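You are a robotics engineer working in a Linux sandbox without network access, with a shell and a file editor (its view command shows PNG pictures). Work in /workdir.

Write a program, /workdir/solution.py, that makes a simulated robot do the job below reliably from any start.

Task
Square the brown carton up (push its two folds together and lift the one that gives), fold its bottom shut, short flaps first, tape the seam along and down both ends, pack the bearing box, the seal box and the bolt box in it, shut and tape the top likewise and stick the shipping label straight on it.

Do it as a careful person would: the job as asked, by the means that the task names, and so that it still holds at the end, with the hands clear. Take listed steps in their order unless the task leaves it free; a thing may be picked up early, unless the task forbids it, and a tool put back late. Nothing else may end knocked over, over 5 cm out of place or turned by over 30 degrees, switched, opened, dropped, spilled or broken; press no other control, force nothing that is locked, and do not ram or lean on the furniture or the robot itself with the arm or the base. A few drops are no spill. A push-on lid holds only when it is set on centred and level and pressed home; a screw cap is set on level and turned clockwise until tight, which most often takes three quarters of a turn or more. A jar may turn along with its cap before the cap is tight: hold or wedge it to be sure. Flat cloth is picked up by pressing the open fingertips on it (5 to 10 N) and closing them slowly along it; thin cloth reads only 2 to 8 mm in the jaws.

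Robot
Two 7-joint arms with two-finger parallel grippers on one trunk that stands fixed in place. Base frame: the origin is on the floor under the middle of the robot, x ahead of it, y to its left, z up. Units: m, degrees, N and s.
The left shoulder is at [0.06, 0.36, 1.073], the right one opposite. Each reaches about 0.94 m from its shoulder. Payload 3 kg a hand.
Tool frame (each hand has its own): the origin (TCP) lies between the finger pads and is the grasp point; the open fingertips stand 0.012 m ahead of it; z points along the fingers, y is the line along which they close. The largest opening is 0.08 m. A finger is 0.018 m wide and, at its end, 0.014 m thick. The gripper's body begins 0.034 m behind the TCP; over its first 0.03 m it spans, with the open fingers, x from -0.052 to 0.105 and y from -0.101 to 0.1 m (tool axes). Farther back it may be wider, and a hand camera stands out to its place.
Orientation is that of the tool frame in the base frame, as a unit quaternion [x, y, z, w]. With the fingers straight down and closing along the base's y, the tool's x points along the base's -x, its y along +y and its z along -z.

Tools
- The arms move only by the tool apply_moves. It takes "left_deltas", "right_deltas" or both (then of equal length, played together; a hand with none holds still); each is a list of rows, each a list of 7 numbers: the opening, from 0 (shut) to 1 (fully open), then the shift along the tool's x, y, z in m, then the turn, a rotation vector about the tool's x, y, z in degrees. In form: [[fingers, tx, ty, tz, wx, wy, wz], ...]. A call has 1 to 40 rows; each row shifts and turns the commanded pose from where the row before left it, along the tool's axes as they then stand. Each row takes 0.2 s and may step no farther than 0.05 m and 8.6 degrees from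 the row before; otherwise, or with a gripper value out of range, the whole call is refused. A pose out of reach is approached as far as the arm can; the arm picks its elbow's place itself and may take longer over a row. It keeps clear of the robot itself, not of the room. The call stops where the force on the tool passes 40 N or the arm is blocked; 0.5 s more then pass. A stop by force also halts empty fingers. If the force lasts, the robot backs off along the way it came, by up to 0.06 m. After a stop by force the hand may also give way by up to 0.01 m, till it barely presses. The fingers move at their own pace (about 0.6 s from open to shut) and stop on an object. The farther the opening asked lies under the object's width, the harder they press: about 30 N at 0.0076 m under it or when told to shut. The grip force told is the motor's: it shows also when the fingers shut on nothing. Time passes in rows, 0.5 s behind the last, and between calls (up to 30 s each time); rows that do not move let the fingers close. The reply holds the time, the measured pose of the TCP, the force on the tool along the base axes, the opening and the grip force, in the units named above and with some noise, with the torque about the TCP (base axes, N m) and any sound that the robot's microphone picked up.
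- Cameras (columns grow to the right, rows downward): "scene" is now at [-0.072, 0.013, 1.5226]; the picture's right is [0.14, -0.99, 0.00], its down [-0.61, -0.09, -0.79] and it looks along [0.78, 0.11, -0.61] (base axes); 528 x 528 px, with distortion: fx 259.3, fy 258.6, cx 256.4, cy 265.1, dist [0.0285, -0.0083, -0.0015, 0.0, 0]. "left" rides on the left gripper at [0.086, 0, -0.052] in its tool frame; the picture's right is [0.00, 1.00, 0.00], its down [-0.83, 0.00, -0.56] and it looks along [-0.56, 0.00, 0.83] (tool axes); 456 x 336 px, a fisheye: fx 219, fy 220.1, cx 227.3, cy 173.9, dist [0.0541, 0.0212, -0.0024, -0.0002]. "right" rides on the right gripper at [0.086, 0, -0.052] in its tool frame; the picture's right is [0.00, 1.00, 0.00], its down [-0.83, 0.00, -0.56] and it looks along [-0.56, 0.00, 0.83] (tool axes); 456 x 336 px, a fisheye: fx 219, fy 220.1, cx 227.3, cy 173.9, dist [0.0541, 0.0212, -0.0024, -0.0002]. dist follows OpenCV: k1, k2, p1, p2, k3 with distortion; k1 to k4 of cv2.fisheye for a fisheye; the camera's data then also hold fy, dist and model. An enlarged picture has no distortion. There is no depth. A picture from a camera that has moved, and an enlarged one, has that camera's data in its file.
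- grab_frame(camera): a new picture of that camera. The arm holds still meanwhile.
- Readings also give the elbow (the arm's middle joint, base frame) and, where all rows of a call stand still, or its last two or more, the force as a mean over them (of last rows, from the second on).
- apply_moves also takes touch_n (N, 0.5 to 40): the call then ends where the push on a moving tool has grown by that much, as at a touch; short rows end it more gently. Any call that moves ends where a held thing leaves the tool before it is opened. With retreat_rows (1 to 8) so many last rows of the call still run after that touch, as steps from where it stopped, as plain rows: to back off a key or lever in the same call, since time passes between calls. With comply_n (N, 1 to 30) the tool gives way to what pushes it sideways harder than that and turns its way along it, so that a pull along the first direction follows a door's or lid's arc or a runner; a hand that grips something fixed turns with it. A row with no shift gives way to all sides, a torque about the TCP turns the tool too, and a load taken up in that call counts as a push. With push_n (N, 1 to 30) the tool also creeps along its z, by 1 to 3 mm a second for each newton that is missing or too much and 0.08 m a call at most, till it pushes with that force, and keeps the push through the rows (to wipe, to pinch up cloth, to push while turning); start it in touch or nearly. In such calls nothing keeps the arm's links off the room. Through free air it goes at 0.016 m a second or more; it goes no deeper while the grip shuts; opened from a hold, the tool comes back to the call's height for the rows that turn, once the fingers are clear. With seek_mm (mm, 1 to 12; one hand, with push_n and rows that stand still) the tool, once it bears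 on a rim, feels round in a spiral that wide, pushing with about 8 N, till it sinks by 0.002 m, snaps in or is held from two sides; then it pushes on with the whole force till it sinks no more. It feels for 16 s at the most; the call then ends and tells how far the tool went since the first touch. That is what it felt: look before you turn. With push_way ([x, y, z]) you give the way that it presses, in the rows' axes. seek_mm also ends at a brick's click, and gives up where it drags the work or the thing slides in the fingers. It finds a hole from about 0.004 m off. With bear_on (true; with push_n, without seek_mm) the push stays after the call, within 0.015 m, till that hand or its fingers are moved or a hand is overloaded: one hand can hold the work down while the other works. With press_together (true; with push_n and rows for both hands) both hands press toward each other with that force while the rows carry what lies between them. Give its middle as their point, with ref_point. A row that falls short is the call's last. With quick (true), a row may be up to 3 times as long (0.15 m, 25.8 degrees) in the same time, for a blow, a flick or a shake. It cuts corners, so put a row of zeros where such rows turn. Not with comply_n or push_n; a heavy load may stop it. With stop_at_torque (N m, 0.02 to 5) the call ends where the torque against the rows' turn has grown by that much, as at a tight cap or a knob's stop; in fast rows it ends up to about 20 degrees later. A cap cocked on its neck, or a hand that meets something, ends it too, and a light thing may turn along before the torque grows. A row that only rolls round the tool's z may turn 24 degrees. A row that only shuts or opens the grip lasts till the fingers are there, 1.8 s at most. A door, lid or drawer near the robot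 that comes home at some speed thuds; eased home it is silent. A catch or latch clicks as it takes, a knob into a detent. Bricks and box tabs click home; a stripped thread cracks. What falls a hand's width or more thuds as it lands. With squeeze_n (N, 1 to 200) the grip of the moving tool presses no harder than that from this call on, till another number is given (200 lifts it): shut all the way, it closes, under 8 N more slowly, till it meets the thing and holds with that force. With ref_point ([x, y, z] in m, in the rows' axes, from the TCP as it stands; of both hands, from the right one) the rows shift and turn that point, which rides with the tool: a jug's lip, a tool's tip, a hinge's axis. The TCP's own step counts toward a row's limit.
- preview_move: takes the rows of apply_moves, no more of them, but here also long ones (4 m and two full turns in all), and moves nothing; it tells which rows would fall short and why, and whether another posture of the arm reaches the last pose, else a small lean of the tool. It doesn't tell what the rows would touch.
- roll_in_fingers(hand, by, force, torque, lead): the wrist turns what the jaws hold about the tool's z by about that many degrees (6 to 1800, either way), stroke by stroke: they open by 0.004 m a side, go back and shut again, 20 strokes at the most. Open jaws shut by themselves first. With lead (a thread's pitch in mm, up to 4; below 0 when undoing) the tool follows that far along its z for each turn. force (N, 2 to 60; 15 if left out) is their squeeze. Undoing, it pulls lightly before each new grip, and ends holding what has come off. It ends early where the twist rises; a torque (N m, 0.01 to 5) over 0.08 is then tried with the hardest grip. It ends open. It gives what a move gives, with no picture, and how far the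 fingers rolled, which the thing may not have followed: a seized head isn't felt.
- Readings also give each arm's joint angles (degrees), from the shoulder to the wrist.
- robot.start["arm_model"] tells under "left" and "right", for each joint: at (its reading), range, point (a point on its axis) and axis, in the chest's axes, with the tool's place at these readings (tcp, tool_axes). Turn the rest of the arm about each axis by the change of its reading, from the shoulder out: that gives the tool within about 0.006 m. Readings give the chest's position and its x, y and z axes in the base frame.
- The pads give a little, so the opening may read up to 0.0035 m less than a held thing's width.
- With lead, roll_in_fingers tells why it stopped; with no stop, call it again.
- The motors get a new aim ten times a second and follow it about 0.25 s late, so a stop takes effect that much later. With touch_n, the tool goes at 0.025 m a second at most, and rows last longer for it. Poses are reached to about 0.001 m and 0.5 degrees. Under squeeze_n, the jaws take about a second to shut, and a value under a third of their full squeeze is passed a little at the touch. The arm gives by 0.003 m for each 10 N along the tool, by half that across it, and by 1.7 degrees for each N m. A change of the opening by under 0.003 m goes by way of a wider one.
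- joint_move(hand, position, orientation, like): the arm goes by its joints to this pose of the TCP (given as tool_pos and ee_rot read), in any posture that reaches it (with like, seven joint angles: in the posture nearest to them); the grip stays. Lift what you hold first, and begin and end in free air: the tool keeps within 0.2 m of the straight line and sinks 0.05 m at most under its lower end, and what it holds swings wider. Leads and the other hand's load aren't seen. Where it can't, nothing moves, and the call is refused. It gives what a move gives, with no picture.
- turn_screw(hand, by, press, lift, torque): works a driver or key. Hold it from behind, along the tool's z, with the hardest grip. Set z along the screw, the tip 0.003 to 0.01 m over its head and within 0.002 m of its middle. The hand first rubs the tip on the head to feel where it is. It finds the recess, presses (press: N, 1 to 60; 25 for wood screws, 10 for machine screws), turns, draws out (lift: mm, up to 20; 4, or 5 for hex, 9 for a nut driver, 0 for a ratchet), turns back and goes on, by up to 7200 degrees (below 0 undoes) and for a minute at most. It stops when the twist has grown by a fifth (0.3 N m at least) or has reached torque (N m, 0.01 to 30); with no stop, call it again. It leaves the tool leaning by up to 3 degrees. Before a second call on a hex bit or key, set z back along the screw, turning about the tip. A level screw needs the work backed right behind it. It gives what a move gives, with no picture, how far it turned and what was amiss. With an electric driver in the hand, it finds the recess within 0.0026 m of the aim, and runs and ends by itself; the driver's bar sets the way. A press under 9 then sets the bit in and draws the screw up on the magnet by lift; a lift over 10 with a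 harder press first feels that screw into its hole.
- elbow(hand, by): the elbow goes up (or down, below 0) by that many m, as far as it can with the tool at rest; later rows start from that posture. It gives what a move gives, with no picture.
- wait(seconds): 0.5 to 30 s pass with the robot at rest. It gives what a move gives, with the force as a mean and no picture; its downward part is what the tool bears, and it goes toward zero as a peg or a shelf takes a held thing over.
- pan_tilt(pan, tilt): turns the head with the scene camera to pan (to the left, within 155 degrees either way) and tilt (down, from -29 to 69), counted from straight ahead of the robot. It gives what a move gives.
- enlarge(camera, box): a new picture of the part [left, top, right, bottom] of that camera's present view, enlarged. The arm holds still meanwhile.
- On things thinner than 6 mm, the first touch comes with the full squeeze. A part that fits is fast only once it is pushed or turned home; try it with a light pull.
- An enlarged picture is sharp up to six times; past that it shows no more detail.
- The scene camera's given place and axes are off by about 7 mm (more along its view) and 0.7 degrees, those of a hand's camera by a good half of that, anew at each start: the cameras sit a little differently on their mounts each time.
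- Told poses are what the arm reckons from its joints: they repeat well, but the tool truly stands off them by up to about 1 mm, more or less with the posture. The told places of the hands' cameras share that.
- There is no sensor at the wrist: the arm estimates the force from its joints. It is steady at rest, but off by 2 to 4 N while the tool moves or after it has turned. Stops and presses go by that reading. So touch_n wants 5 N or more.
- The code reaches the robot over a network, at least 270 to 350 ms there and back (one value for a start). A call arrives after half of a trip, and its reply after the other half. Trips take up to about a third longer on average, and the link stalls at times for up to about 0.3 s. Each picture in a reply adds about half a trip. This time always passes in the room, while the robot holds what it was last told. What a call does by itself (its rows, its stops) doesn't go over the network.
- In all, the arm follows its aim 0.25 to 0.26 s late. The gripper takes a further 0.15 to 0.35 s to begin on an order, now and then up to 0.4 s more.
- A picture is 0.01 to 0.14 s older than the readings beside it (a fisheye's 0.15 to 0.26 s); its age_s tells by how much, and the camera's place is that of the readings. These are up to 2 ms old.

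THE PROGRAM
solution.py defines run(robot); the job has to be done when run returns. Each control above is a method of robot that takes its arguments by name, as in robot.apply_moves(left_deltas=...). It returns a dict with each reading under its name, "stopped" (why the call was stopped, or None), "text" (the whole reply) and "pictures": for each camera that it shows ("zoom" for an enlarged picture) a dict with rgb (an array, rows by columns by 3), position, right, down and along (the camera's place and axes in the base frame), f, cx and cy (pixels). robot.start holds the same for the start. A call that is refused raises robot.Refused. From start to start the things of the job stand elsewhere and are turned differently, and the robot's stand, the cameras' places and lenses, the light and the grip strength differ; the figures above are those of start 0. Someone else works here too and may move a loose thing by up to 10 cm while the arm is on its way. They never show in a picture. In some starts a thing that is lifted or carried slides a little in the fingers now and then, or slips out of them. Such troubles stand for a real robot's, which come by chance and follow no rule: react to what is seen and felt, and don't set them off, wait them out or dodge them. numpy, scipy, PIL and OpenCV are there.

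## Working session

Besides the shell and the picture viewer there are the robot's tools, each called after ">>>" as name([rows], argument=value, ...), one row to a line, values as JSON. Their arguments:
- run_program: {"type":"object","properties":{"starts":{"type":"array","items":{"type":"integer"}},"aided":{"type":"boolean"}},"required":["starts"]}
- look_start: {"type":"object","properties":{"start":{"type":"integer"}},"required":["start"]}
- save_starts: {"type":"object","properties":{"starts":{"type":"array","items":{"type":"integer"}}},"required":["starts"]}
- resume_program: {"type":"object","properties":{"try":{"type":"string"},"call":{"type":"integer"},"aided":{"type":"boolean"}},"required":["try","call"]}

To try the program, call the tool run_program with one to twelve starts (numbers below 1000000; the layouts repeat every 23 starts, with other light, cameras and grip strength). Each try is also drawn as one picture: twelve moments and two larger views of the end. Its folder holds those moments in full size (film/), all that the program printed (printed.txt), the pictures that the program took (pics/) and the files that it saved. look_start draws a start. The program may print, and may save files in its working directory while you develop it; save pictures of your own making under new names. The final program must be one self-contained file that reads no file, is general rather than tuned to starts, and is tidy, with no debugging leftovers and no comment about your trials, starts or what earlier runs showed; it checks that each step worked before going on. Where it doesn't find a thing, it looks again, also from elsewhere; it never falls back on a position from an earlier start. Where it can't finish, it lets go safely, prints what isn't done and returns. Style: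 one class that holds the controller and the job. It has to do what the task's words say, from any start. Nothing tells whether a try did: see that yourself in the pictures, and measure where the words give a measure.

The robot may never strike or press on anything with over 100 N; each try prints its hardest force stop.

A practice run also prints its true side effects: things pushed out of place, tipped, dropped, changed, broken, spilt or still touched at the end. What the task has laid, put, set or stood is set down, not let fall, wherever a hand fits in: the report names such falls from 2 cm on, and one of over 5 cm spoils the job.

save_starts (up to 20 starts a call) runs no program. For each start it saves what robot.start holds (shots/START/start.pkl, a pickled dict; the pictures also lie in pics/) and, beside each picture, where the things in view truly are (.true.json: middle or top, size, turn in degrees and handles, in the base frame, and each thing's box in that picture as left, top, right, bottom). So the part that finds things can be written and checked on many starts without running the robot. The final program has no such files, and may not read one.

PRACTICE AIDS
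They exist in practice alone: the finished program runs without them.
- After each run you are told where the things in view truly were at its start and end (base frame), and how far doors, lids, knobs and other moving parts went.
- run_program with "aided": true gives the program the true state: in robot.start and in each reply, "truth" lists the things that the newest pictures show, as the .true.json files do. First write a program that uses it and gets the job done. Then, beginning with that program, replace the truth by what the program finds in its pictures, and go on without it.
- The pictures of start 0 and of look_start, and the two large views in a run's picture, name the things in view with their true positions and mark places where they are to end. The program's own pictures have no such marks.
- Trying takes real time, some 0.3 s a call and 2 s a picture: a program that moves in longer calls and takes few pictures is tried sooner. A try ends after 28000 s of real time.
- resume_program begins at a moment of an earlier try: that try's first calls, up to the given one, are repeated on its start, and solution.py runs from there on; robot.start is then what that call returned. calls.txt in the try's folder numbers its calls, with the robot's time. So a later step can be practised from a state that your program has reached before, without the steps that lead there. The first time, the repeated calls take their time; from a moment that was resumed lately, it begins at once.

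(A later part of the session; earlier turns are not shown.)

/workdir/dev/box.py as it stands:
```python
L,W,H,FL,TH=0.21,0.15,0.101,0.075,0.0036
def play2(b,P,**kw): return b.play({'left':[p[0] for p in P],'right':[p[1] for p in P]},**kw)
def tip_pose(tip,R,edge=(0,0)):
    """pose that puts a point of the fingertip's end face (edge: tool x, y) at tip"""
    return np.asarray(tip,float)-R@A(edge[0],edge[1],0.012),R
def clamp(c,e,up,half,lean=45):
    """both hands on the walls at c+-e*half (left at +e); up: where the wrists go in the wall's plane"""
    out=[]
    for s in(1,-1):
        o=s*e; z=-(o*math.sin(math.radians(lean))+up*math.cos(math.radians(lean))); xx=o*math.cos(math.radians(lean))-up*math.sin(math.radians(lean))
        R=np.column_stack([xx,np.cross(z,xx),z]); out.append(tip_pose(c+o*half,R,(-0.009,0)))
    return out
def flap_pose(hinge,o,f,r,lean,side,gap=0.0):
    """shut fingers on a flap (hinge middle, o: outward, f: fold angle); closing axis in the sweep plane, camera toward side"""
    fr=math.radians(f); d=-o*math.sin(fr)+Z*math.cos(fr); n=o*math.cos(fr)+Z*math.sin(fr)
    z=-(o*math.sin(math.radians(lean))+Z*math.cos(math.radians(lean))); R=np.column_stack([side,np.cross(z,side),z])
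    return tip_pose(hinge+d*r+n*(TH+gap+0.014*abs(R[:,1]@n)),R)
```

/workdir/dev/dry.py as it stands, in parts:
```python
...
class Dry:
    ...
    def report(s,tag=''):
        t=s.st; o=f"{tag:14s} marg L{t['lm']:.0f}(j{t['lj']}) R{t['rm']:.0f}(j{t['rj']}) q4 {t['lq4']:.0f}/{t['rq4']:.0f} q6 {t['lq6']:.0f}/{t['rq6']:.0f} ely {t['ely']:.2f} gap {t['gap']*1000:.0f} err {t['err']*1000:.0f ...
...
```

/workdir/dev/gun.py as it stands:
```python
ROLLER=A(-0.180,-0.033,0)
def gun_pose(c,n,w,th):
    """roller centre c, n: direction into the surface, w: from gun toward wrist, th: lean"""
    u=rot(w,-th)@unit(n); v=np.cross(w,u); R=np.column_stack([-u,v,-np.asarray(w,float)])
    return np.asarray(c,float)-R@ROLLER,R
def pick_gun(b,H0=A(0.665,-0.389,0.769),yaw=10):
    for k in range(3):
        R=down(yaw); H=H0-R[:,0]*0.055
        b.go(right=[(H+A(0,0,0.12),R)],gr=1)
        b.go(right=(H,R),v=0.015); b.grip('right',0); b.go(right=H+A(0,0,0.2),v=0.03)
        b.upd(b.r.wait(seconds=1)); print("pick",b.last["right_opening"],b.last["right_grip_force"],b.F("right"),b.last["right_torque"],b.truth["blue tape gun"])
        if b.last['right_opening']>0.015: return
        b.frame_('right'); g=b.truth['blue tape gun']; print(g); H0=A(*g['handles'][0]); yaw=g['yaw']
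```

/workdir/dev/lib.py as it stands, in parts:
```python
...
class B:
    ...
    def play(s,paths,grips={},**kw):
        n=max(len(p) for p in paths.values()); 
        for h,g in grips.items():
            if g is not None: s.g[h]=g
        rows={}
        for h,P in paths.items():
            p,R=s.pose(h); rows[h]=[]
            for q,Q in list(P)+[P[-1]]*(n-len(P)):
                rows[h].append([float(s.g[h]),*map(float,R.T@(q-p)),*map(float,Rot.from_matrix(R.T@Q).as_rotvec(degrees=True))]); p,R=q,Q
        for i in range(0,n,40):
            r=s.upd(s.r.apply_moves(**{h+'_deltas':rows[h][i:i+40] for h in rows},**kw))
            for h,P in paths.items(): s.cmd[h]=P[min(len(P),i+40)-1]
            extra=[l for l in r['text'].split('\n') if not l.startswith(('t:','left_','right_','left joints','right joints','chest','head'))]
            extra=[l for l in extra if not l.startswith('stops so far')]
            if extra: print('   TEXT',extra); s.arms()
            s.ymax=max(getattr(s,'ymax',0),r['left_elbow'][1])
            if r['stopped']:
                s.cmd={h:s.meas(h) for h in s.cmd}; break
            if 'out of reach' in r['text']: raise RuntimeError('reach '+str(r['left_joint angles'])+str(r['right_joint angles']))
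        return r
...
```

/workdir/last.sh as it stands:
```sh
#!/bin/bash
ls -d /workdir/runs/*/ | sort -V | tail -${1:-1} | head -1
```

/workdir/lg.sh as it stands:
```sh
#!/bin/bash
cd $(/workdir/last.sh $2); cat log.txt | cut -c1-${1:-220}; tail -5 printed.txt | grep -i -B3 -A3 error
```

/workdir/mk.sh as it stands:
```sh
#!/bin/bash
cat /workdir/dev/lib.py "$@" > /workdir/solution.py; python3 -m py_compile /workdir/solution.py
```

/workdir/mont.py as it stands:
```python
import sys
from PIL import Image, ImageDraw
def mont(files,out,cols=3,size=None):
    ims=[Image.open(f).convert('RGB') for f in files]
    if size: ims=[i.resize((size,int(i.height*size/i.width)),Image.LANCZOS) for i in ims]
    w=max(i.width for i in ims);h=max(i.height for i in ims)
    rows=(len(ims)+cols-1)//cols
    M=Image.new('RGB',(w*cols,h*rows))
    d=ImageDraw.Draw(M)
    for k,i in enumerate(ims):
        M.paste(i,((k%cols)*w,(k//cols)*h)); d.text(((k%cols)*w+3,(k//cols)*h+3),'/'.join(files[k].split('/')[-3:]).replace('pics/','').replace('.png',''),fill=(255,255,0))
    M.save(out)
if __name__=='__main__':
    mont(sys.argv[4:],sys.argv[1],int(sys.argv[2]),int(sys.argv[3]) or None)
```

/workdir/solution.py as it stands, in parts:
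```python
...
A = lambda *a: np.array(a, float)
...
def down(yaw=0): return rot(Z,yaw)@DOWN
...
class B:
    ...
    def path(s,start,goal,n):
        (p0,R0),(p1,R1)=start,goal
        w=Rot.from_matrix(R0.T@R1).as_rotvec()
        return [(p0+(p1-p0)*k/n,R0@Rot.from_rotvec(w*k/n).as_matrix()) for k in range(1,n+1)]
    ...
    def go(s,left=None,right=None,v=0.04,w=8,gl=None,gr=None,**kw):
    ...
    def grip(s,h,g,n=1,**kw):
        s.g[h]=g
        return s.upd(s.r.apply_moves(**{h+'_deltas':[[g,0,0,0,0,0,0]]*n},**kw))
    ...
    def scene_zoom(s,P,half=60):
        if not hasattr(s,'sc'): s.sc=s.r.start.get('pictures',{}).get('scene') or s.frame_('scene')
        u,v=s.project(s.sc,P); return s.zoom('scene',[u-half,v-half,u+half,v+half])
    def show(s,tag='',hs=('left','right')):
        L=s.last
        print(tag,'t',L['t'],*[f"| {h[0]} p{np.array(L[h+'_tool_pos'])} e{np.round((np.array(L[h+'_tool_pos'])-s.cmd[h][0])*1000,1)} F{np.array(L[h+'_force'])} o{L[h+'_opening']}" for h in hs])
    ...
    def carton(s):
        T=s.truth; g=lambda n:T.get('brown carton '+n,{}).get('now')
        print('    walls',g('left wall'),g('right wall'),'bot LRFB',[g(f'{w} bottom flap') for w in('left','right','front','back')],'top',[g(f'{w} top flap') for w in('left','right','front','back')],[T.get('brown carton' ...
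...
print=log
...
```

```bash
cd /workdir; cat >> dev/box.py <<'E'
def hv(psi): return A(math.cos(math.radians(psi)),math.sin(math.radians(psi)),0)
def go2(b,P,**kw): return b.go(left=P[0],right=P[1],**kw)
def chk(b,tag):
    if hasattr(b.r,'report'): print(b.r.report(tag))
    else: b.show(tag); b.carton()
def swing(b,c0,p0,c1,p1,ztop):
    """right hand pinches the near long flap and slides the carton round"""
    P=lambda c,p,dz=0:(A(c[0],c[1],ztop+FL-0.015+dz)-hv(p)*(W/2+TH/2),down(p+90))
    b.go(right=P(c0,p0,0.07),gr=0.5); b.go(right=P(c0,p0),v=0.02); b.grip('right',0)
    b.go(right=[P(c0+(c1-c0)*k,p0+(p1-p0)*k,0.001) for k in np.linspace(0,1,13)],v=0.01); b.grip('right',0.5); b.go(right=P(c1,p1,0.07))
E
cat > dev/e14.py <<'E'
def run(robot):
    b=B(robot); c=A(0.65,-0.08,0.866); psi=60; h=hv(psi); t=np.cross(Z,h); zt=0.9165
    b.go(left=(A(0.6,0.25,1.1),down(-30)),right=(A(0.6,-0.2,1.1),down(60)))
    swing(b,A(0.658,-0.038,0.866),-1,c,psi,zt); chk(b,'swung')
    hz=A(c[0],c[1],zt)
    def both(f,r,gap=0): return [flap_pose(hz+h*W/2,h,f,r,25,t,gap),flap_pose(hz-h*W/2,-h,f,r,45,t,gap)]
    P=both(0,0.06,0.02); go2(b,[(p+Z*0.1,R) for p,R in P],gl=0,gr=0); go2(b,P); chk(b,'at flaps')
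    f0=0
    for f in(10,20,35,55,75):
        play2(b,[both(x,0.06 if x<40 else 0.05) for x in np.linspace(f0,f,7)]); f0=f; chk(b,str(f))
        if f in(10,35,75) and not hasattr(robot,'report'): b.scene_zoom(c+Z*0.05,60)
E
cat > dryrun.sh <<'E'
#!/bin/bash
# dryrun.sh "qleft" "qright": runs solution.py on the kinematic stand-in
cd /tmp; python3 - "$@" <<'P'
import sys,runpy; sys.path.insert(0,'/workdir/dev'); import dry
q={h:eval(a) for h,a in zip(('left','right'),sys.argv[1:])} or None
try: runpy.run_path('/workdir/solution.py')['run'](dry.Dry(q))
finally: print(open('log.txt').read())
P
E
chmod +x dryrun.sh; ./mk.sh dev/box.py dev/gun.py dev/e14.py; ./dryrun.sh "[-21,17,39,108,36,53,-4]" "[-23,13,32,110,39,59,-12]"
```

```text
   TEXT ['']
     l q[-23  -1  34 115   0  66 -19] el[0.1373 0.3422 1.3898] r q[-18   2  34 112  -1  66 -43] el[ 0.1483 -0.339   1.3868]
   TEXT ['']
     l q[-23  -1  34 115   0  66 -19] el[0.1373 0.3422 1.3898] r q[ -7  16  42 106 -12  62 -49] el[ 0.2126 -0.322   1.3593]
   TEXT ['']
     l q[-23  -1  34 115   0  66 -19] el[0.1373 0.3422 1.3898] r q[ -5  21  40 110 -17  54 -46] el[ 0.2384 -0.3224  1.344 ]
   TEXT ['']
     l q[-23  -1  34 115   0  66 -19] el[0.1373 0.3422 1.3898] r q[ -24   19   48  115  -18   53 -117] el[ 0.2281 -0.3674  1.353 ]
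   TEXT ['']
     l q[-23  -1  34 115   0  66 -19] el[0.1373 0.3422 1.3898] r q[ -27   13   51  111  -12   61 -121] el[ 0.1993 -0.3581  1.3685]
swung          marg L59(j4) R58(j4) q4 108/106 q6 56/52 ely 0.36 gap 135 err 0 | [-23,-1,34,115,0,66,-19] [-27,13,51,111,-12,61,-121]
   TEXT ['']
     l q[-2 43 38 63  0 81 -2] el[0.325  0.3165 1.2589] r q[  64  -11  -57  132 -129  -17 -181] el[ 0.1145 -0.4063  1.3917]
   TEXT ['']
     l q[-3 46 37 73 -1 69 -5] el[0.3355 0.3246 1.2448] r q[  64   -3  -57  133 -126  -17 -181] el[ 0.1347 -0.3651  1.3909]
at flaps       marg L53(j2) R0(j2) q4 63/113 q6 66/-17 ely 0.36 gap 119 err 116 | [-3,46,37,73,-1,69,-5] [64,-3,-57,133,-126,-17,-181]
   TEXT ['']
     l q[-1 45 37 75 -1 68 -2] el[0.3313 0.3158 1.2493] r q[ 155  -29 -147  107 -133  -31 -186] el[ 0.2728 -0.41    1.3157]
10             marg L53(j2) R2(j6) q4 75/107 q6 68/-31 ely 0.32 gap 56 err 115 | [-1,45,37,75,-1,68,-2] [155,-29,-147,107,-133,-31,-186]
   TEXT ['']
     l q[-1 45 38 76 -1 67 -1] el[0.3301 0.3122 1.2502] r q[ 157  -30 -148  105 -134  -30 -184] el[ 0.2791 -0.4033  1.3114]
20             marg L54(j2) R2(j6) q4 75/105 q6 67/-31 ely 0.32 gap 31 err 0 | [-1,45,38,76,-1,67,-1] [157,-30,-148,105,-134,-30,-184]
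   TEXT ['']
     l q[ 1 45 38 77 -1 65  0] el[0.3293 0.3067 1.25  ] r q[ 161  -32 -150  102 -135  -30 -182] el[ 0.2896 -0.3947  1.3028]
35             marg L54(j2) R3(j6) q4 76/102 q6 65/-30 ely 0.31 gap -5 err 0 | [1,45,38,77,-1,65,0] [161,-32,-150,102,-135,-30,-182]
   TEXT ['']
     l q[ 2 46 37 78 -1 62  0] el[0.3322 0.3027 1.2441] r q[ 161  -35 -149  102 -135  -28 -184] el[ 0.3    -0.396   1.2916]
55             marg L53(j2) R2(j1) q4 77/102 q6 62/-30 ely 0.31 gap -25 err 0 | [2,46,37,78,-1,62,0] [161,-35,-149,102,-135,-28,-184]
   TEXT ['']
     l q[ 2 47 37 79 -2 61  0] el[0.3344 0.2991 1.2394] r q[ 163  -37 -150  101 -135  -27 -184] el[ 0.3071 -0.3937  1.2839]
75             marg L52(j2) R1(j1) q4 78/101 q6 61/-28 ely 0.30 gap -40 err 0 | [2,47,37,79,-2,61,0] [163,-37,-150,101,-135,-27,-184]
```

```bash
cd /workdir; sed -i "s/if not l.startswith('stops so far')\]/if l and not l.startswith('stops so far')]/" dev/lib.py; cat > dev/e14.py <<'E'
def run(robot):
    b=B(robot); c=A(0.66,-0.07,0.866); psi=65; h=hv(psi); t=np.cross(Z,h); zt=0.9165
    b.go(left=(A(0.6,0.25,1.1),down(-30)),right=(A(0.6,-0.2,1.1),down(60)))
    swing(b,A(0.658,-0.038,0.866),-1,c,psi,zt); chk(b,'swung')
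    hz=A(c[0],c[1],zt)
    def both(f,r,gap=0): return [flap_pose(hz+h*W/2,h,f,r,35,t,gap),flap_pose(hz-h*W/2,-h,f,r,35,-t,gap)]
    P=both(0,0.06,0.02); go2(b,[(p+Z*0.1,R) for p,R in P],gl=0,gr=0); go2(b,P); chk(b,'at flaps')
    f0=0
    for f in(10,20,30,45):
        play2(b,[both(x,0.06 if x<20 else 0.05) for x in np.linspace(f0,f,7)]); f0=f; chk(b,str(f))
        if f in(10,30,45) and not hasattr(robot,'report'): b.scene_zoom(c+Z*0.05,60)
E
./mk.sh dev/box.py dev/gun.py dev/e14.py; ./dryrun.sh "[-21,17,39,108,36,53,-4]" "[-23,13,32,110,39,59,-12]"
```

```text
swung          marg L59(j4) R60(j4) q4 108/106 q6 56/53 ely 0.36 gap 135 err 0 | [-23,-1,34,115,0,66,-19] [-25,18,51,107,-15,63,-124]
at flaps       marg L53(j2) R32(j7) q4 69/111 q6 67/26 ely 0.36 gap 120 err 0 | [-8,46,38,77,10,67,-8] [-43,10,59,132,43,26,-177]
10             marg L54(j2) R37(j7) q4 78/129 q6 64/23 ely 0.34 gap 55 err 0 | [-6,45,39,79,10,64,-6] [-37,15,57,129,36,23,-170]
20             marg L54(j2) R39(j7) q4 79/128 q6 63/21 ely 0.34 gap 34 err 0 | [-5,45,39,80,10,63,-5] [-34,17,55,128,34,21,-168]
30             marg L53(j2) R41(j7) q4 80/127 q6 62/20 ely 0.33 gap 16 err 0 | [-5,46,39,80,10,62,-5] [-32,19,53,127,32,20,-166]
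45             marg L53(j2) R43(j7) q4 80/125 q6 60/18 ely 0.33 gap -13 err 0 | [-3,46,39,81,10,60,-4] [-28,21,51,125,29,18,-164]
```

```bash
cd /workdir; cat >> dev/box.py <<'E'
def lean_R(o,lean):
    """camera toward o, wrist leaning toward o"""
    l=math.radians(lean); z=-(o*math.sin(l)+Z*math.cos(l)); x=o*math.cos(l)-Z*math.sin(l); return np.column_stack([x,np.cross(z,x),z])
def pad_pose(hinge,o,f,r,lean,gap=0.0):
    fr=math.radians(f); d=-o*math.sin(fr)+Z*math.cos(fr); n=o*math.cos(fr)+Z*math.sin(fr); R=lean_R(o,lean)
    return tip_pose(hinge+d*r+n*(TH+gap+0.009*abs(R[:,0]@n)),R)
E
sed -i 's/return \[flap_pose(hz+h\*W\/2,h,f,r,35,t,gap),flap_pose(hz-h\*W\/2,-h,f,r,35,-t,gap)\]/return [pad_pose(hz+h*W\/2,h,f,r,30,gap),pad_pose(hz-h*W\/2,-h,f,r,30,gap)]/; s/gl=0,gr=0/gl=1,gr=1/; s/for f in(10,20,30,45)/for f in(10,20,30,45,70,90)/; s/0.06 if x<20 else 0.05/np.interp(x,[20,90],[0.06,0.04])/; s/in(10,30,45) and/in(10,30,45,90) and/' dev/e14.py; ./mk.sh dev/box.py dev/gun.py dev/e14.py; ./dryrun.sh "[-21,17,39,108,36,53,-4]" "[-23,13,32,110,39,59,-12]"
```

```text
swung          marg L59(j4) R60(j4) q4 108/106 q6 56/53 ely 0.36 gap 135 err 0 | [-23,-1,34,115,0,66,-19] [-25,18,51,107,-15,63,-124]
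at flaps       marg L52(j2) R44(j4) q4 69/107 q6 62/28 ely 0.36 gap 176 err 0 | [-10,47,44,78,0,65,-92] [-34,9,51,130,34,28,-78]
10             marg L53(j2) R46(j4) q4 79/127 q6 64/26 ely 0.35 gap 113 err 0 | [-8,46,44,79,0,64,-89] [-29,13,49,127,28,26,-71]
20             marg L53(j2) R47(j4) q4 79/126 q6 63/25 ely 0.34 gap 89 err 0 | [-7,46,44,79,0,63,-89] [-27,15,48,126,25,25,-68]
30             marg L52(j2) R48(j4) q4 79/125 q6 62/24 ely 0.34 gap 70 err 0 | [-7,47,44,80,-1,62,-88] [-25,17,47,125,23,24,-67]
45             marg L52(j2) R49(j4) q4 80/124 q6 60/22 ely 0.33 gap 46 err 0 | [-6,47,44,81,-1,60,-88] [-22,20,45,124,21,22,-64]
70             marg L50(j2) R50(j4) q4 81/123 q6 58/20 ely 0.33 gap 30 err 0 | [-5,49,43,81,-1,58,-88] [-20,23,43,123,18,20,-63]
90             marg L49(j2) R51(j4) q4 81/123 q6 57/18 ely 0.33 gap 30 err 0 | [-5,50,43,82,-2,57,-88] [-19,24,42,123,18,18,-64]
```

>>> resume_program(try="022_start9", call=48, aided=true)

```text
start 9: the program crashed; ended at 161 s after 7 calls; force stops 0; side effects: none; picture: runs/027_start9/film.png
truly, at the start (base frame, m): bearing box middle [0.65, 0.34, 0.752], turned -93.0 degrees; brown carton inside top [0.685, 0.06, 0.818], turned -90.0 degrees; seal box middle [0.66, 0.24, 0.75], turned -86.0 degrees; bolt box middle [0.91, 0.175, 0.757], turned -93.0 degrees; shipping label middle [0.815, 0.335, 0.815], turned -90.0 degrees; brown carton back bottom flap middle [0.641, -0.09, 0.751], turned to 0.0 degrees (shut 90.0, open 0.0); brown carton right bottom flap middle [0.645, -0.12, 0.744], turned to -0.0 degrees (shut 90.0, open 0.0); brown carton front bottom flap middle [0.641, 0.06, 0.742], turned to 0.0 degrees (shut 90.0, open 0.0); brown carton left bottom flap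 middle [0.645, 0.09, 0.748], turned to 0.0 degrees (shut 90.0, open 0.0); brown carton back wall middle [0.73, -0.09, 0.751], turned to 178.0 degrees (shut 90.0, open 0.0); brown carton left wall middle [0.73, 0.09, 0.748], turned to 2.0 degrees (shut 90.0, open 0.0); brown carton back top flap middle [0.819, -0.09, 0.751], turned to 0.0 degrees (shut 90.0, open 0.0); brown carton front top flap middle [0.819, 0.06, 0.742], turned to 0.0 degrees (shut 90.0, open 0.0); brown carton left top flap middle [0.815, 0.09, 0.748], turned to 0.0 degrees (shut 90.0, open 0.0); blue tape gun middle [0.754, -0.356, 0.769], turned 10.0 degrees
truly, at the end (base frame, m): brown carton middle [0.626, -0.14, 0.866], turned -25.0 degrees; bearing box middle [0.65, 0.34, 0.752], turned -93.0 degrees; brown carton inside top [0.658, -0.07, 0.911], turned -25.0 degrees; seal box middle [0.66, 0.24, 0.75], turned -86.0 degrees; bolt box middle [0.91, 0.175, 0.757], turned -93.0 degrees; shipping label middle [0.815, 0.335, 0.815], turned -90.0 degrees; brown carton front bottom flap middle [0.626, -0.14, 0.955], turned to 0.0 degrees (shut 90.0, open 0.0); brown carton left bottom flap middle [0.594, -0.042, 0.933], turned to 58.7 degrees (shut 90.0, open 0.0); brown carton right bottom flap middle [0.729, -0.102, 0.933], turned to 59.0 degrees (shut 90.0, open 0.0); brown carton back bottom flap middle [0.697, -0.004, 0.955], turned to 0.0 degrees (shut 90.0, open 0.0); brown carton left wall middle [0.565, -0.027, 0.866], turned to 87.0 degrees (shut 90.0, open 0.0); brown carton right wall middle [0.758, -0.117, 0.866], turned to 87.0 degrees (shut 90.0, open 0.0); brown carton back wall middle [0.697, -0.004, 0.866], turned to 93.0 degrees (shut 90.0, open 0.0); brown carton front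 top flap middle [0.626, -0.139, 0.778], turned to 0.8 degrees (shut 90.0, open 0.0); brown carton left top flap middle [0.565, -0.027, 0.782], turned to 0.0 degrees (shut 90.0, open 0.0); brown carton right top flap middle [0.758, -0.117, 0.782], turned to 0.0 degrees (shut 90.0, open 0.0)
truly, parts that move: brown carton back bottom flap turns from 90 (shut) to 0 (open) degrees: 0 at the start, 0 to 0 on the way, 0 at the end; brown carton right bottom flap turns from 90 (shut) to 0 (open) degrees: -0 at the start, -0 to 59.1 on the way, 59 at the end; brown carton front bottom flap turns from 90 (shut) to 0 (open) degrees: 0 at the start, 0 to 1.5 on the way, 0 at the end; brown carton left bottom flap turns from 90 (shut) to 0 (open) degrees: 0 at the start, 0 to 58.8 on the way, 58.7 at the end; brown carton back wall turns from 90 (shut) to 0 (open) degrees: 178 at the start, 90 to 178 on the way, 93 at the end; brown carton left wall turns from 90 (shut) to 0 (open) degrees: 2 at the start, 2 to 90 on the way, 87 at the end; brown carton back top flap turns from 90 (shut) to 0 (open) degrees: 0 at the start, 0 to 0 on the way, 0 at the end; brown carton front top flap turns from 90 (shut) to 0 (open) degrees: 0 at the start, 0 to 1.1 on the way, 0.8 at the end
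Traceback (most recent call last):
  File "solution.py", line 150, in run
    swing(b,A(0.658,-0.038,0.866),-1,c,psi,zt); chk(b,'swung')
                                                ~~~^^^^^^^^^^^
  File "solution.py", line 121, in chk
    if hasattr(b.r,'report'): print(b.r.report(tag))
                                    ~~~~~~~~~~^^^^^
TypeError: Robot.__getattr__.<locals>.call() takes 0 positional arguments but 1 was given
```

```bash
cd /workdir; ./lg.sh 300; python3 mont.py /tmp/m.png 4 450 $(ls $(./last.sh)pics/*zoom.png | tail -4)
```

```text
  File "solution.py", line 121, in chk
    if hasattr(b.r,'report'): print(b.r.report(tag))
                                    ~~~~~~~~~~^^^^^
TypeError: Robot.__getattr__.<locals>.call() takes 0 positional arguments but 1 was givencat: log.txt: No such file or directory
```

View /tmp/m.png

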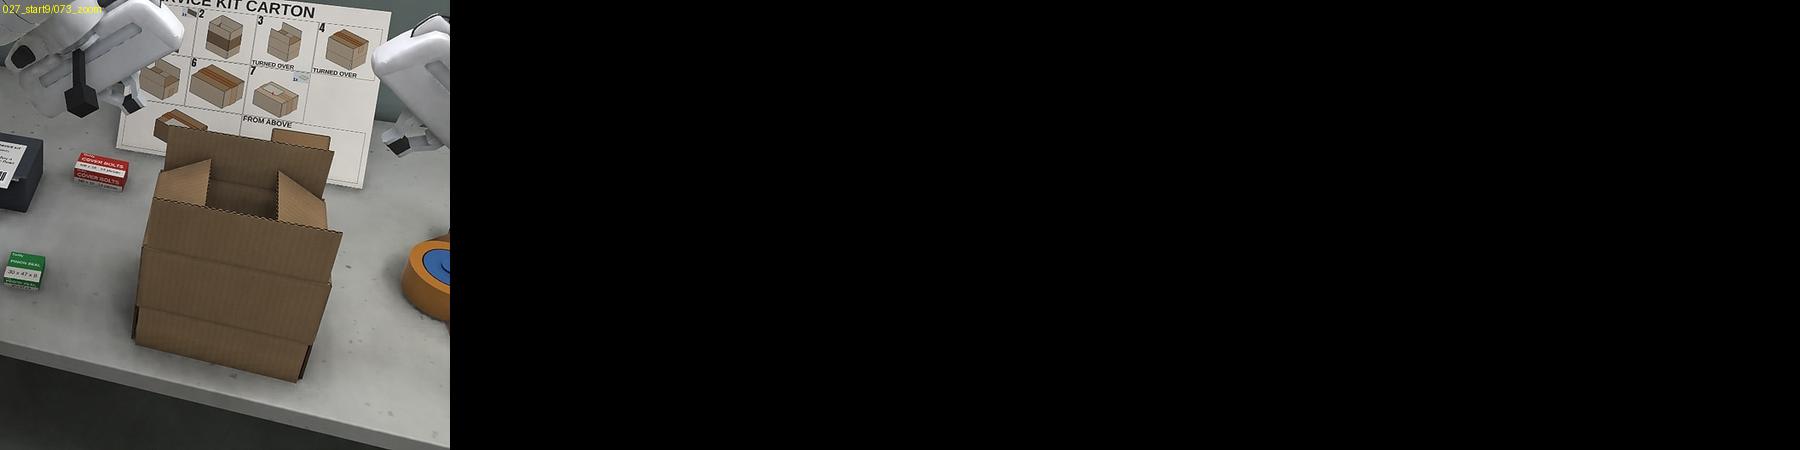

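```bash
cd /workdir && ls
```

```text
__pycache__
dev
dryrun.sh
last.sh
lg.sh
mk.sh
mont.py
pics
runs
shots
solution.py
start0
summ.py
```

```bash
cd /workdir && cat dev/lib.py dev/box.py dev/e14.py dev/gun.py
```

```text
import numpy as np, cv2, math, json, pickle
from scipy.spatial.transform import Rotation as Rot
np.set_printoptions(precision=4, suppress=True, linewidth=150)
A = lambda *a: np.array(a, float)
def unit(v): v=np.asarray(v,float); return v/np.linalg.norm(v)
def rot(axis,deg): return Rot.from_rotvec(unit(axis)*math.radians(deg)).as_matrix()
X,Y,Z=np.eye(3)
DOWN=np.array([[-1.,0,0],[0,1,0],[0,0,-1]])
def down(yaw=0): return rot(Z,yaw)@DOWN
def frame(z,y):
    z=unit(z); y=unit(np.asarray(y,float)-z*np.dot(y,z)); return np.column_stack([np.cross(y,z),y,z])
CAM_P=A(0.086,0,-0.052); CAM_R=np.column_stack([A(0,1,0),unit(A(-0.827,0,-0.562)),unit(A(-0.562,0,0.827))])
def cam_pose(eye,target,up):
    a=unit(np.asarray(target)-eye); d=unit(-np.asarray(up,float)+a*np.dot(up,a)); r=np.cross(d,a)
    R=np.column_stack([r,d,a])@CAM_R.T
    return np.asarray(eye)-R@CAM_P,R
class B:
    def __init__(s,robot):
        s.r=robot; s.last=robot.start; s.g={h:min(1,robot.start[h+'_opening']/0.08) for h in('left','right')}
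        s.truth={}; s.upd(robot.start); s.cmd={h:s.meas(h) for h in('left','right')}
    def upd(s,r):
        if 'left_tool_pos' in r: s.last=r
        tr=r.get('truth')
        if tr:
            for t in (tr['things'] if isinstance(tr,dict) else tr): s.truth[t['name']]=t
        return r
    def pose(s,h): return s.cmd[h]
    def meas(s,h): return np.array(s.last[h+'_tool_pos']),Rot.from_quat(s.last[h+'_ee_rot']).as_matrix()
    def F(s,h): return np.array(s.last[h+'_force'])
    def path(s,start,goal,n):
        (p0,R0),(p1,R1)=start,goal
        w=Rot.from_matrix(R0.T@R1).as_rotvec()
        return [(p0+(p1-p0)*k/n,R0@Rot.from_rotvec(w*k/n).as_matrix()) for k in range(1,n+1)]
    def nsteps(s,a,b,v,w):
        return max(1,math.ceil(np.linalg.norm(b[0]-a[0])/v-1e-6),math.ceil(math.degrees(Rot.from_matrix(a[1].T@b[1]).magnitude())/w-1e-6))
    def play(s,paths,grips={},**kw):
        n=max(len(p) for p in paths.values()); 
        for h,g in grips.items():
            if g is not None: s.g[h]=g
        rows={}
        for h,P in paths.items():
            p,R=s.pose(h); rows[h]=[]
            for q,Q in list(P)+[P[-1]]*(n-len(P)):
                rows[h].append([float(s.g[h]),*map(float,R.T@(q-p)),*map(float,Rot.from_matrix(R.T@Q).as_rotvec(degrees=True))]); p,R=q,Q
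        for i in range(0,n,40):
            r=s.upd(s.r.apply_moves(**{h+'_deltas':rows[h][i:i+40] for h in rows},**kw))
            for h,P in paths.items(): s.cmd[h]=P[min(len(P),i+40)-1]
            extra=[l for l in r['text'].split('\n') if not l.startswith(('t:','left_','right_','left joints','right joints','chest','head'))]
            extra=[l for l in extra if l and not l.startswith('stops so far')]
            if extra: print('   TEXT',extra); s.arms()
            s.ymax=max(getattr(s,'ymax',0),r['left_elbow'][1])
            if r['stopped']:
                s.cmd={h:s.meas(h) for h in s.cmd}; break
            if 'out of reach' in r['text']: raise RuntimeError('reach '+str(r['left_joint angles'])+str(r['right_joint angles']))
        return r
    def go(s,left=None,right=None,v=0.04,w=8,gl=None,gr=None,**kw):
        way={h:(g if isinstance(g,list) else [g]) for h,g in(('left',left),('right',right)) if g is not None}
        cur={h:s.pose(h) for h in way}; paths={h:[] for h in way}
        for i in range(max(len(x) for x in way.values())):
            goal={}
            for h in way:
                g=way[h][min(i,len(way[h])-1)]
                goal[h]=(np.asarray(g[0],float),g[1]) if isinstance(g,tuple) else (np.asarray(g,float),cur[h][1])
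            n=max(s.nsteps(cur[h],goal[h],v,w) for h in way)
            for h in way: paths[h]+=s.path(cur[h],goal[h],n)
            cur=goal
        return s.play(paths,{'left':gl,'right':gr},**kw)
    def grip(s,h,g,n=1,**kw):
        s.g[h]=g
        return s.upd(s.r.apply_moves(**{h+'_deltas':[[g,0,0,0,0,0,0]]*n},**kw))
    def jm(s,h,p,R,like=None):
        kw={'like':list(map(float,like))} if like is not None else {}
        r=s.upd(s.r.joint_move(hand=h,position=list(map(float,p)),orientation=list(map(float,Rot.from_matrix(R).as_quat())),**kw)); s.cmd[h]=s.meas(h); return r
    def project(s,pic,P):
        d=np.asarray(P,float)-pic['position']; x,y,z=d@pic['right'],d@pic['down'],d@pic['along']
        if pic.get('model')=='fisheye':
            r=np.hypot(x,y); th=np.arctan2(r,z); k=pic['dist']; td=th*(1+k[0]*th**2+k[1]*th**4+k[2]*th**6+k[3]*th**8)
            a,b=x/r*td,y/r*td
        else:
            a,b=x/z,y/z
            if 'dist' in pic:
                k=pic['dist']; r2=a*a+b*b; f=1+k[0]*r2+k[1]*r2*r2
                a,b=a*f+2*k[2]*a*b+k[3]*(r2+2*a*a),b*f+k[2]*(r2+2*b*b)+2*k[3]*a*b
        return np.stack([pic['cx']+pic['f']*a,pic['cy']+pic.get('fy',pic['f'])*b],-1)
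    def frame_(s,cam): return s.upd(s.r.grab_frame(camera=cam))['pictures'][cam]
    def zoom(s,cam,box): return s.upd(s.r.enlarge(camera=cam,box=[int(x) for x in box]))['pictures']['zoom']
    def scene_zoom(s,P,half=60):
        if not hasattr(s,'sc'): s.sc=s.r.start.get('pictures',{}).get('scene') or s.frame_('scene')
        u,v=s.project(s.sc,P); return s.zoom('scene',[u-half,v-half,u+half,v+half])
    def show(s,tag='',hs=('left','right')):
        L=s.last
        print(tag,'t',L['t'],*[f"| {h[0]} p{np.array(L[h+'_tool_pos'])} e{np.round((np.array(L[h+'_tool_pos'])-s.cmd[h][0])*1000,1)} F{np.array(L[h+'_force'])} o{L[h+'_opening']}" for h in hs])
    def arms(s,tag=''): print('   ',tag,*[f"{h[0]} q{np.round(s.last[h+'_joint angles']).astype(int)} el{np.array(s.last[h+'_elbow'])}" for h in('left','right')])
    def carton(s):
        T=s.truth; g=lambda n:T.get('brown carton '+n,{}).get('now')
        print('    walls',g('left wall'),g('right wall'),'bot LRFB',[g(f'{w} bottom flap') for w in('left','right','front','back')],'top',[g(f'{w} top flap') for w in('left','right','front','back')],[T.get('brown carton',{}).get(k) for k in('centre','yaw','tilt')])
_LOG=[]
def log(*a):
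    _LOG.append(' '.join(str(x) for x in a)); open('log.txt','w').write('\n'.join(_LOG)+'\n')
print=log
L,W,H,FL,TH=0.21,0.15,0.101,0.075,0.0036
def play2(b,P,**kw): return b.play({'left':[p[0] for p in P],'right':[p[1] for p in P]},**kw)
def tip_pose(tip,R,edge=(0,0)):
    """pose that puts a point of the fingertip's end face (edge: tool x, y) at tip"""
    return np.asarray(tip,float)-R@A(edge[0],edge[1],0.012),R
def clamp(c,e,up,half,lean=45):
    """both hands on the walls at c+-e*half (left at +e); up: where the wrists go in the wall's plane"""
    out=[]
    for s in(1,-1):
        o=s*e; z=-(o*math.sin(math.radians(lean))+up*math.cos(math.radians(lean))); xx=o*math.cos(math.radians(lean))-up*math.sin(math.radians(lean))
        R=np.column_stack([xx,np.cross(z,xx),z]); out.append(tip_pose(c+o*half,R,(-0.009,0)))
    return out
def flap_pose(hinge,o,f,r,lean,side,gap=0.0):
    """shut fingers on a flap (hinge middle, o: outward, f: fold angle); closing axis in the sweep plane, camera toward side"""
    fr=math.radians(f); d=-o*math.sin(fr)+Z*math.cos(fr); n=o*math.cos(fr)+Z*math.sin(fr)
    z=-(o*math.sin(math.radians(lean))+Z*math.cos(math.radians(lean))); R=np.column_stack([side,np.cross(z,side),z])
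    return tip_pose(hinge+d*r+n*(TH+gap+0.014*abs(R[:,1]@n)),R)
def hv(psi): return A(math.cos(math.radians(psi)),math.sin(math.radians(psi)),0)
def go2(b,P,**kw): return b.go(left=P[0],right=P[1],**kw)
def chk(b,tag):
    if hasattr(b.r,'report'): print(b.r.report(tag))
    else: b.show(tag); b.carton()
def swing(b,c0,p0,c1,p1,ztop):
    """right hand pinches the near long flap and slides the carton round"""
    P=lambda c,p,dz=0:(A(c[0],c[1],ztop+FL-0.015+dz)-hv(p)*(W/2+TH/2),down(p+90))
    b.go(right=P(c0,p0,0.07),gr=0.5); b.go(right=P(c0,p0),v=0.02); b.grip('right',0)
    b.go(right=[P(c0+(c1-c0)*k,p0+(p1-p0)*k,0.001) for k in np.linspace(0,1,13)],v=0.01); b.grip('right',0.5); b.go(right=P(c1,p1,0.07))
def lean_R(o,lean):
    """camera toward o, wrist leaning toward o"""
    l=math.radians(lean); z=-(o*math.sin(l)+Z*math.cos(l)); x=o*math.cos(l)-Z*math.sin(l); return np.column_stack([x,np.cross(z,x),z])
def pad_pose(hinge,o,f,r,lean,gap=0.0):
    fr=math.radians(f); d=-o*math.sin(fr)+Z*math.cos(fr); n=o*math.cos(fr)+Z*math.sin(fr); R=lean_R(o,lean)
    return tip_pose(hinge+d*r+n*(TH+gap+0.009*abs(R[:,0]@n)),R)
def run(robot):
    b=B(robot); c=A(0.66,-0.07,0.866); psi=65; h=hv(psi); t=np.cross(Z,h); zt=0.9165
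    b.go(left=(A(0.6,0.25,1.1),down(-30)),right=(A(0.6,-0.2,1.1),down(60)))
    swing(b,A(0.658,-0.038,0.866),-1,c,psi,zt); chk(b,'swung')
    hz=A(c[0],c[1],zt)
    def both(f,r,gap=0): return [pad_pose(hz+h*W/2,h,f,r,30,gap),pad_pose(hz-h*W/2,-h,f,r,30,gap)]
    P=both(0,0.06,0.02); go2(b,[(p+Z*0.1,R) for p,R in P],gl=1,gr=1); go2(b,P); chk(b,'at flaps')
    f0=0
    for f in(10,20,30,45,70,90):
        play2(b,[both(x,np.interp(x,[20,90],[0.06,0.04])) for x in np.linspace(f0,f,7)]); f0=f; chk(b,str(f))
        if f in(10,30,45,90) and not hasattr(robot,'report'): b.scene_zoom(c+Z*0.05,60)
ROLLER=A(-0.180,-0.033,0)
def gun_pose(c,n,w,th):
    """roller centre c, n: direction into the surface, w: from gun toward wrist, th: lean"""
    u=rot(w,-th)@unit(n); v=np.cross(w,u); R=np.column_stack([-u,v,-np.asarray(w,float)])
    return np.asarray(c,float)-R@ROLLER,R
def pick_gun(b,H0=A(0.665,-0.389,0.769),yaw=10):
    for k in range(3):
        R=down(yaw); H=H0-R[:,0]*0.055
        b.go(right=[(H+A(0,0,0.12),R)],gr=1)
        b.go(right=(H,R),v=0.015); b.grip('right',0); b.go(right=H+A(0,0,0.2),v=0.03)
        b.upd(b.r.wait(seconds=1)); print("pick",b.last["right_opening"],b.last["right_grip_force"],b.F("right"),b.last["right_torque"],b.truth["blue tape gun"])
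        if b.last['right_opening']>0.015: return
        b.frame_('right'); g=b.truth['blue tape gun']; print(g); H0=A(*g['handles'][0]); yaw=g['yaw']
```

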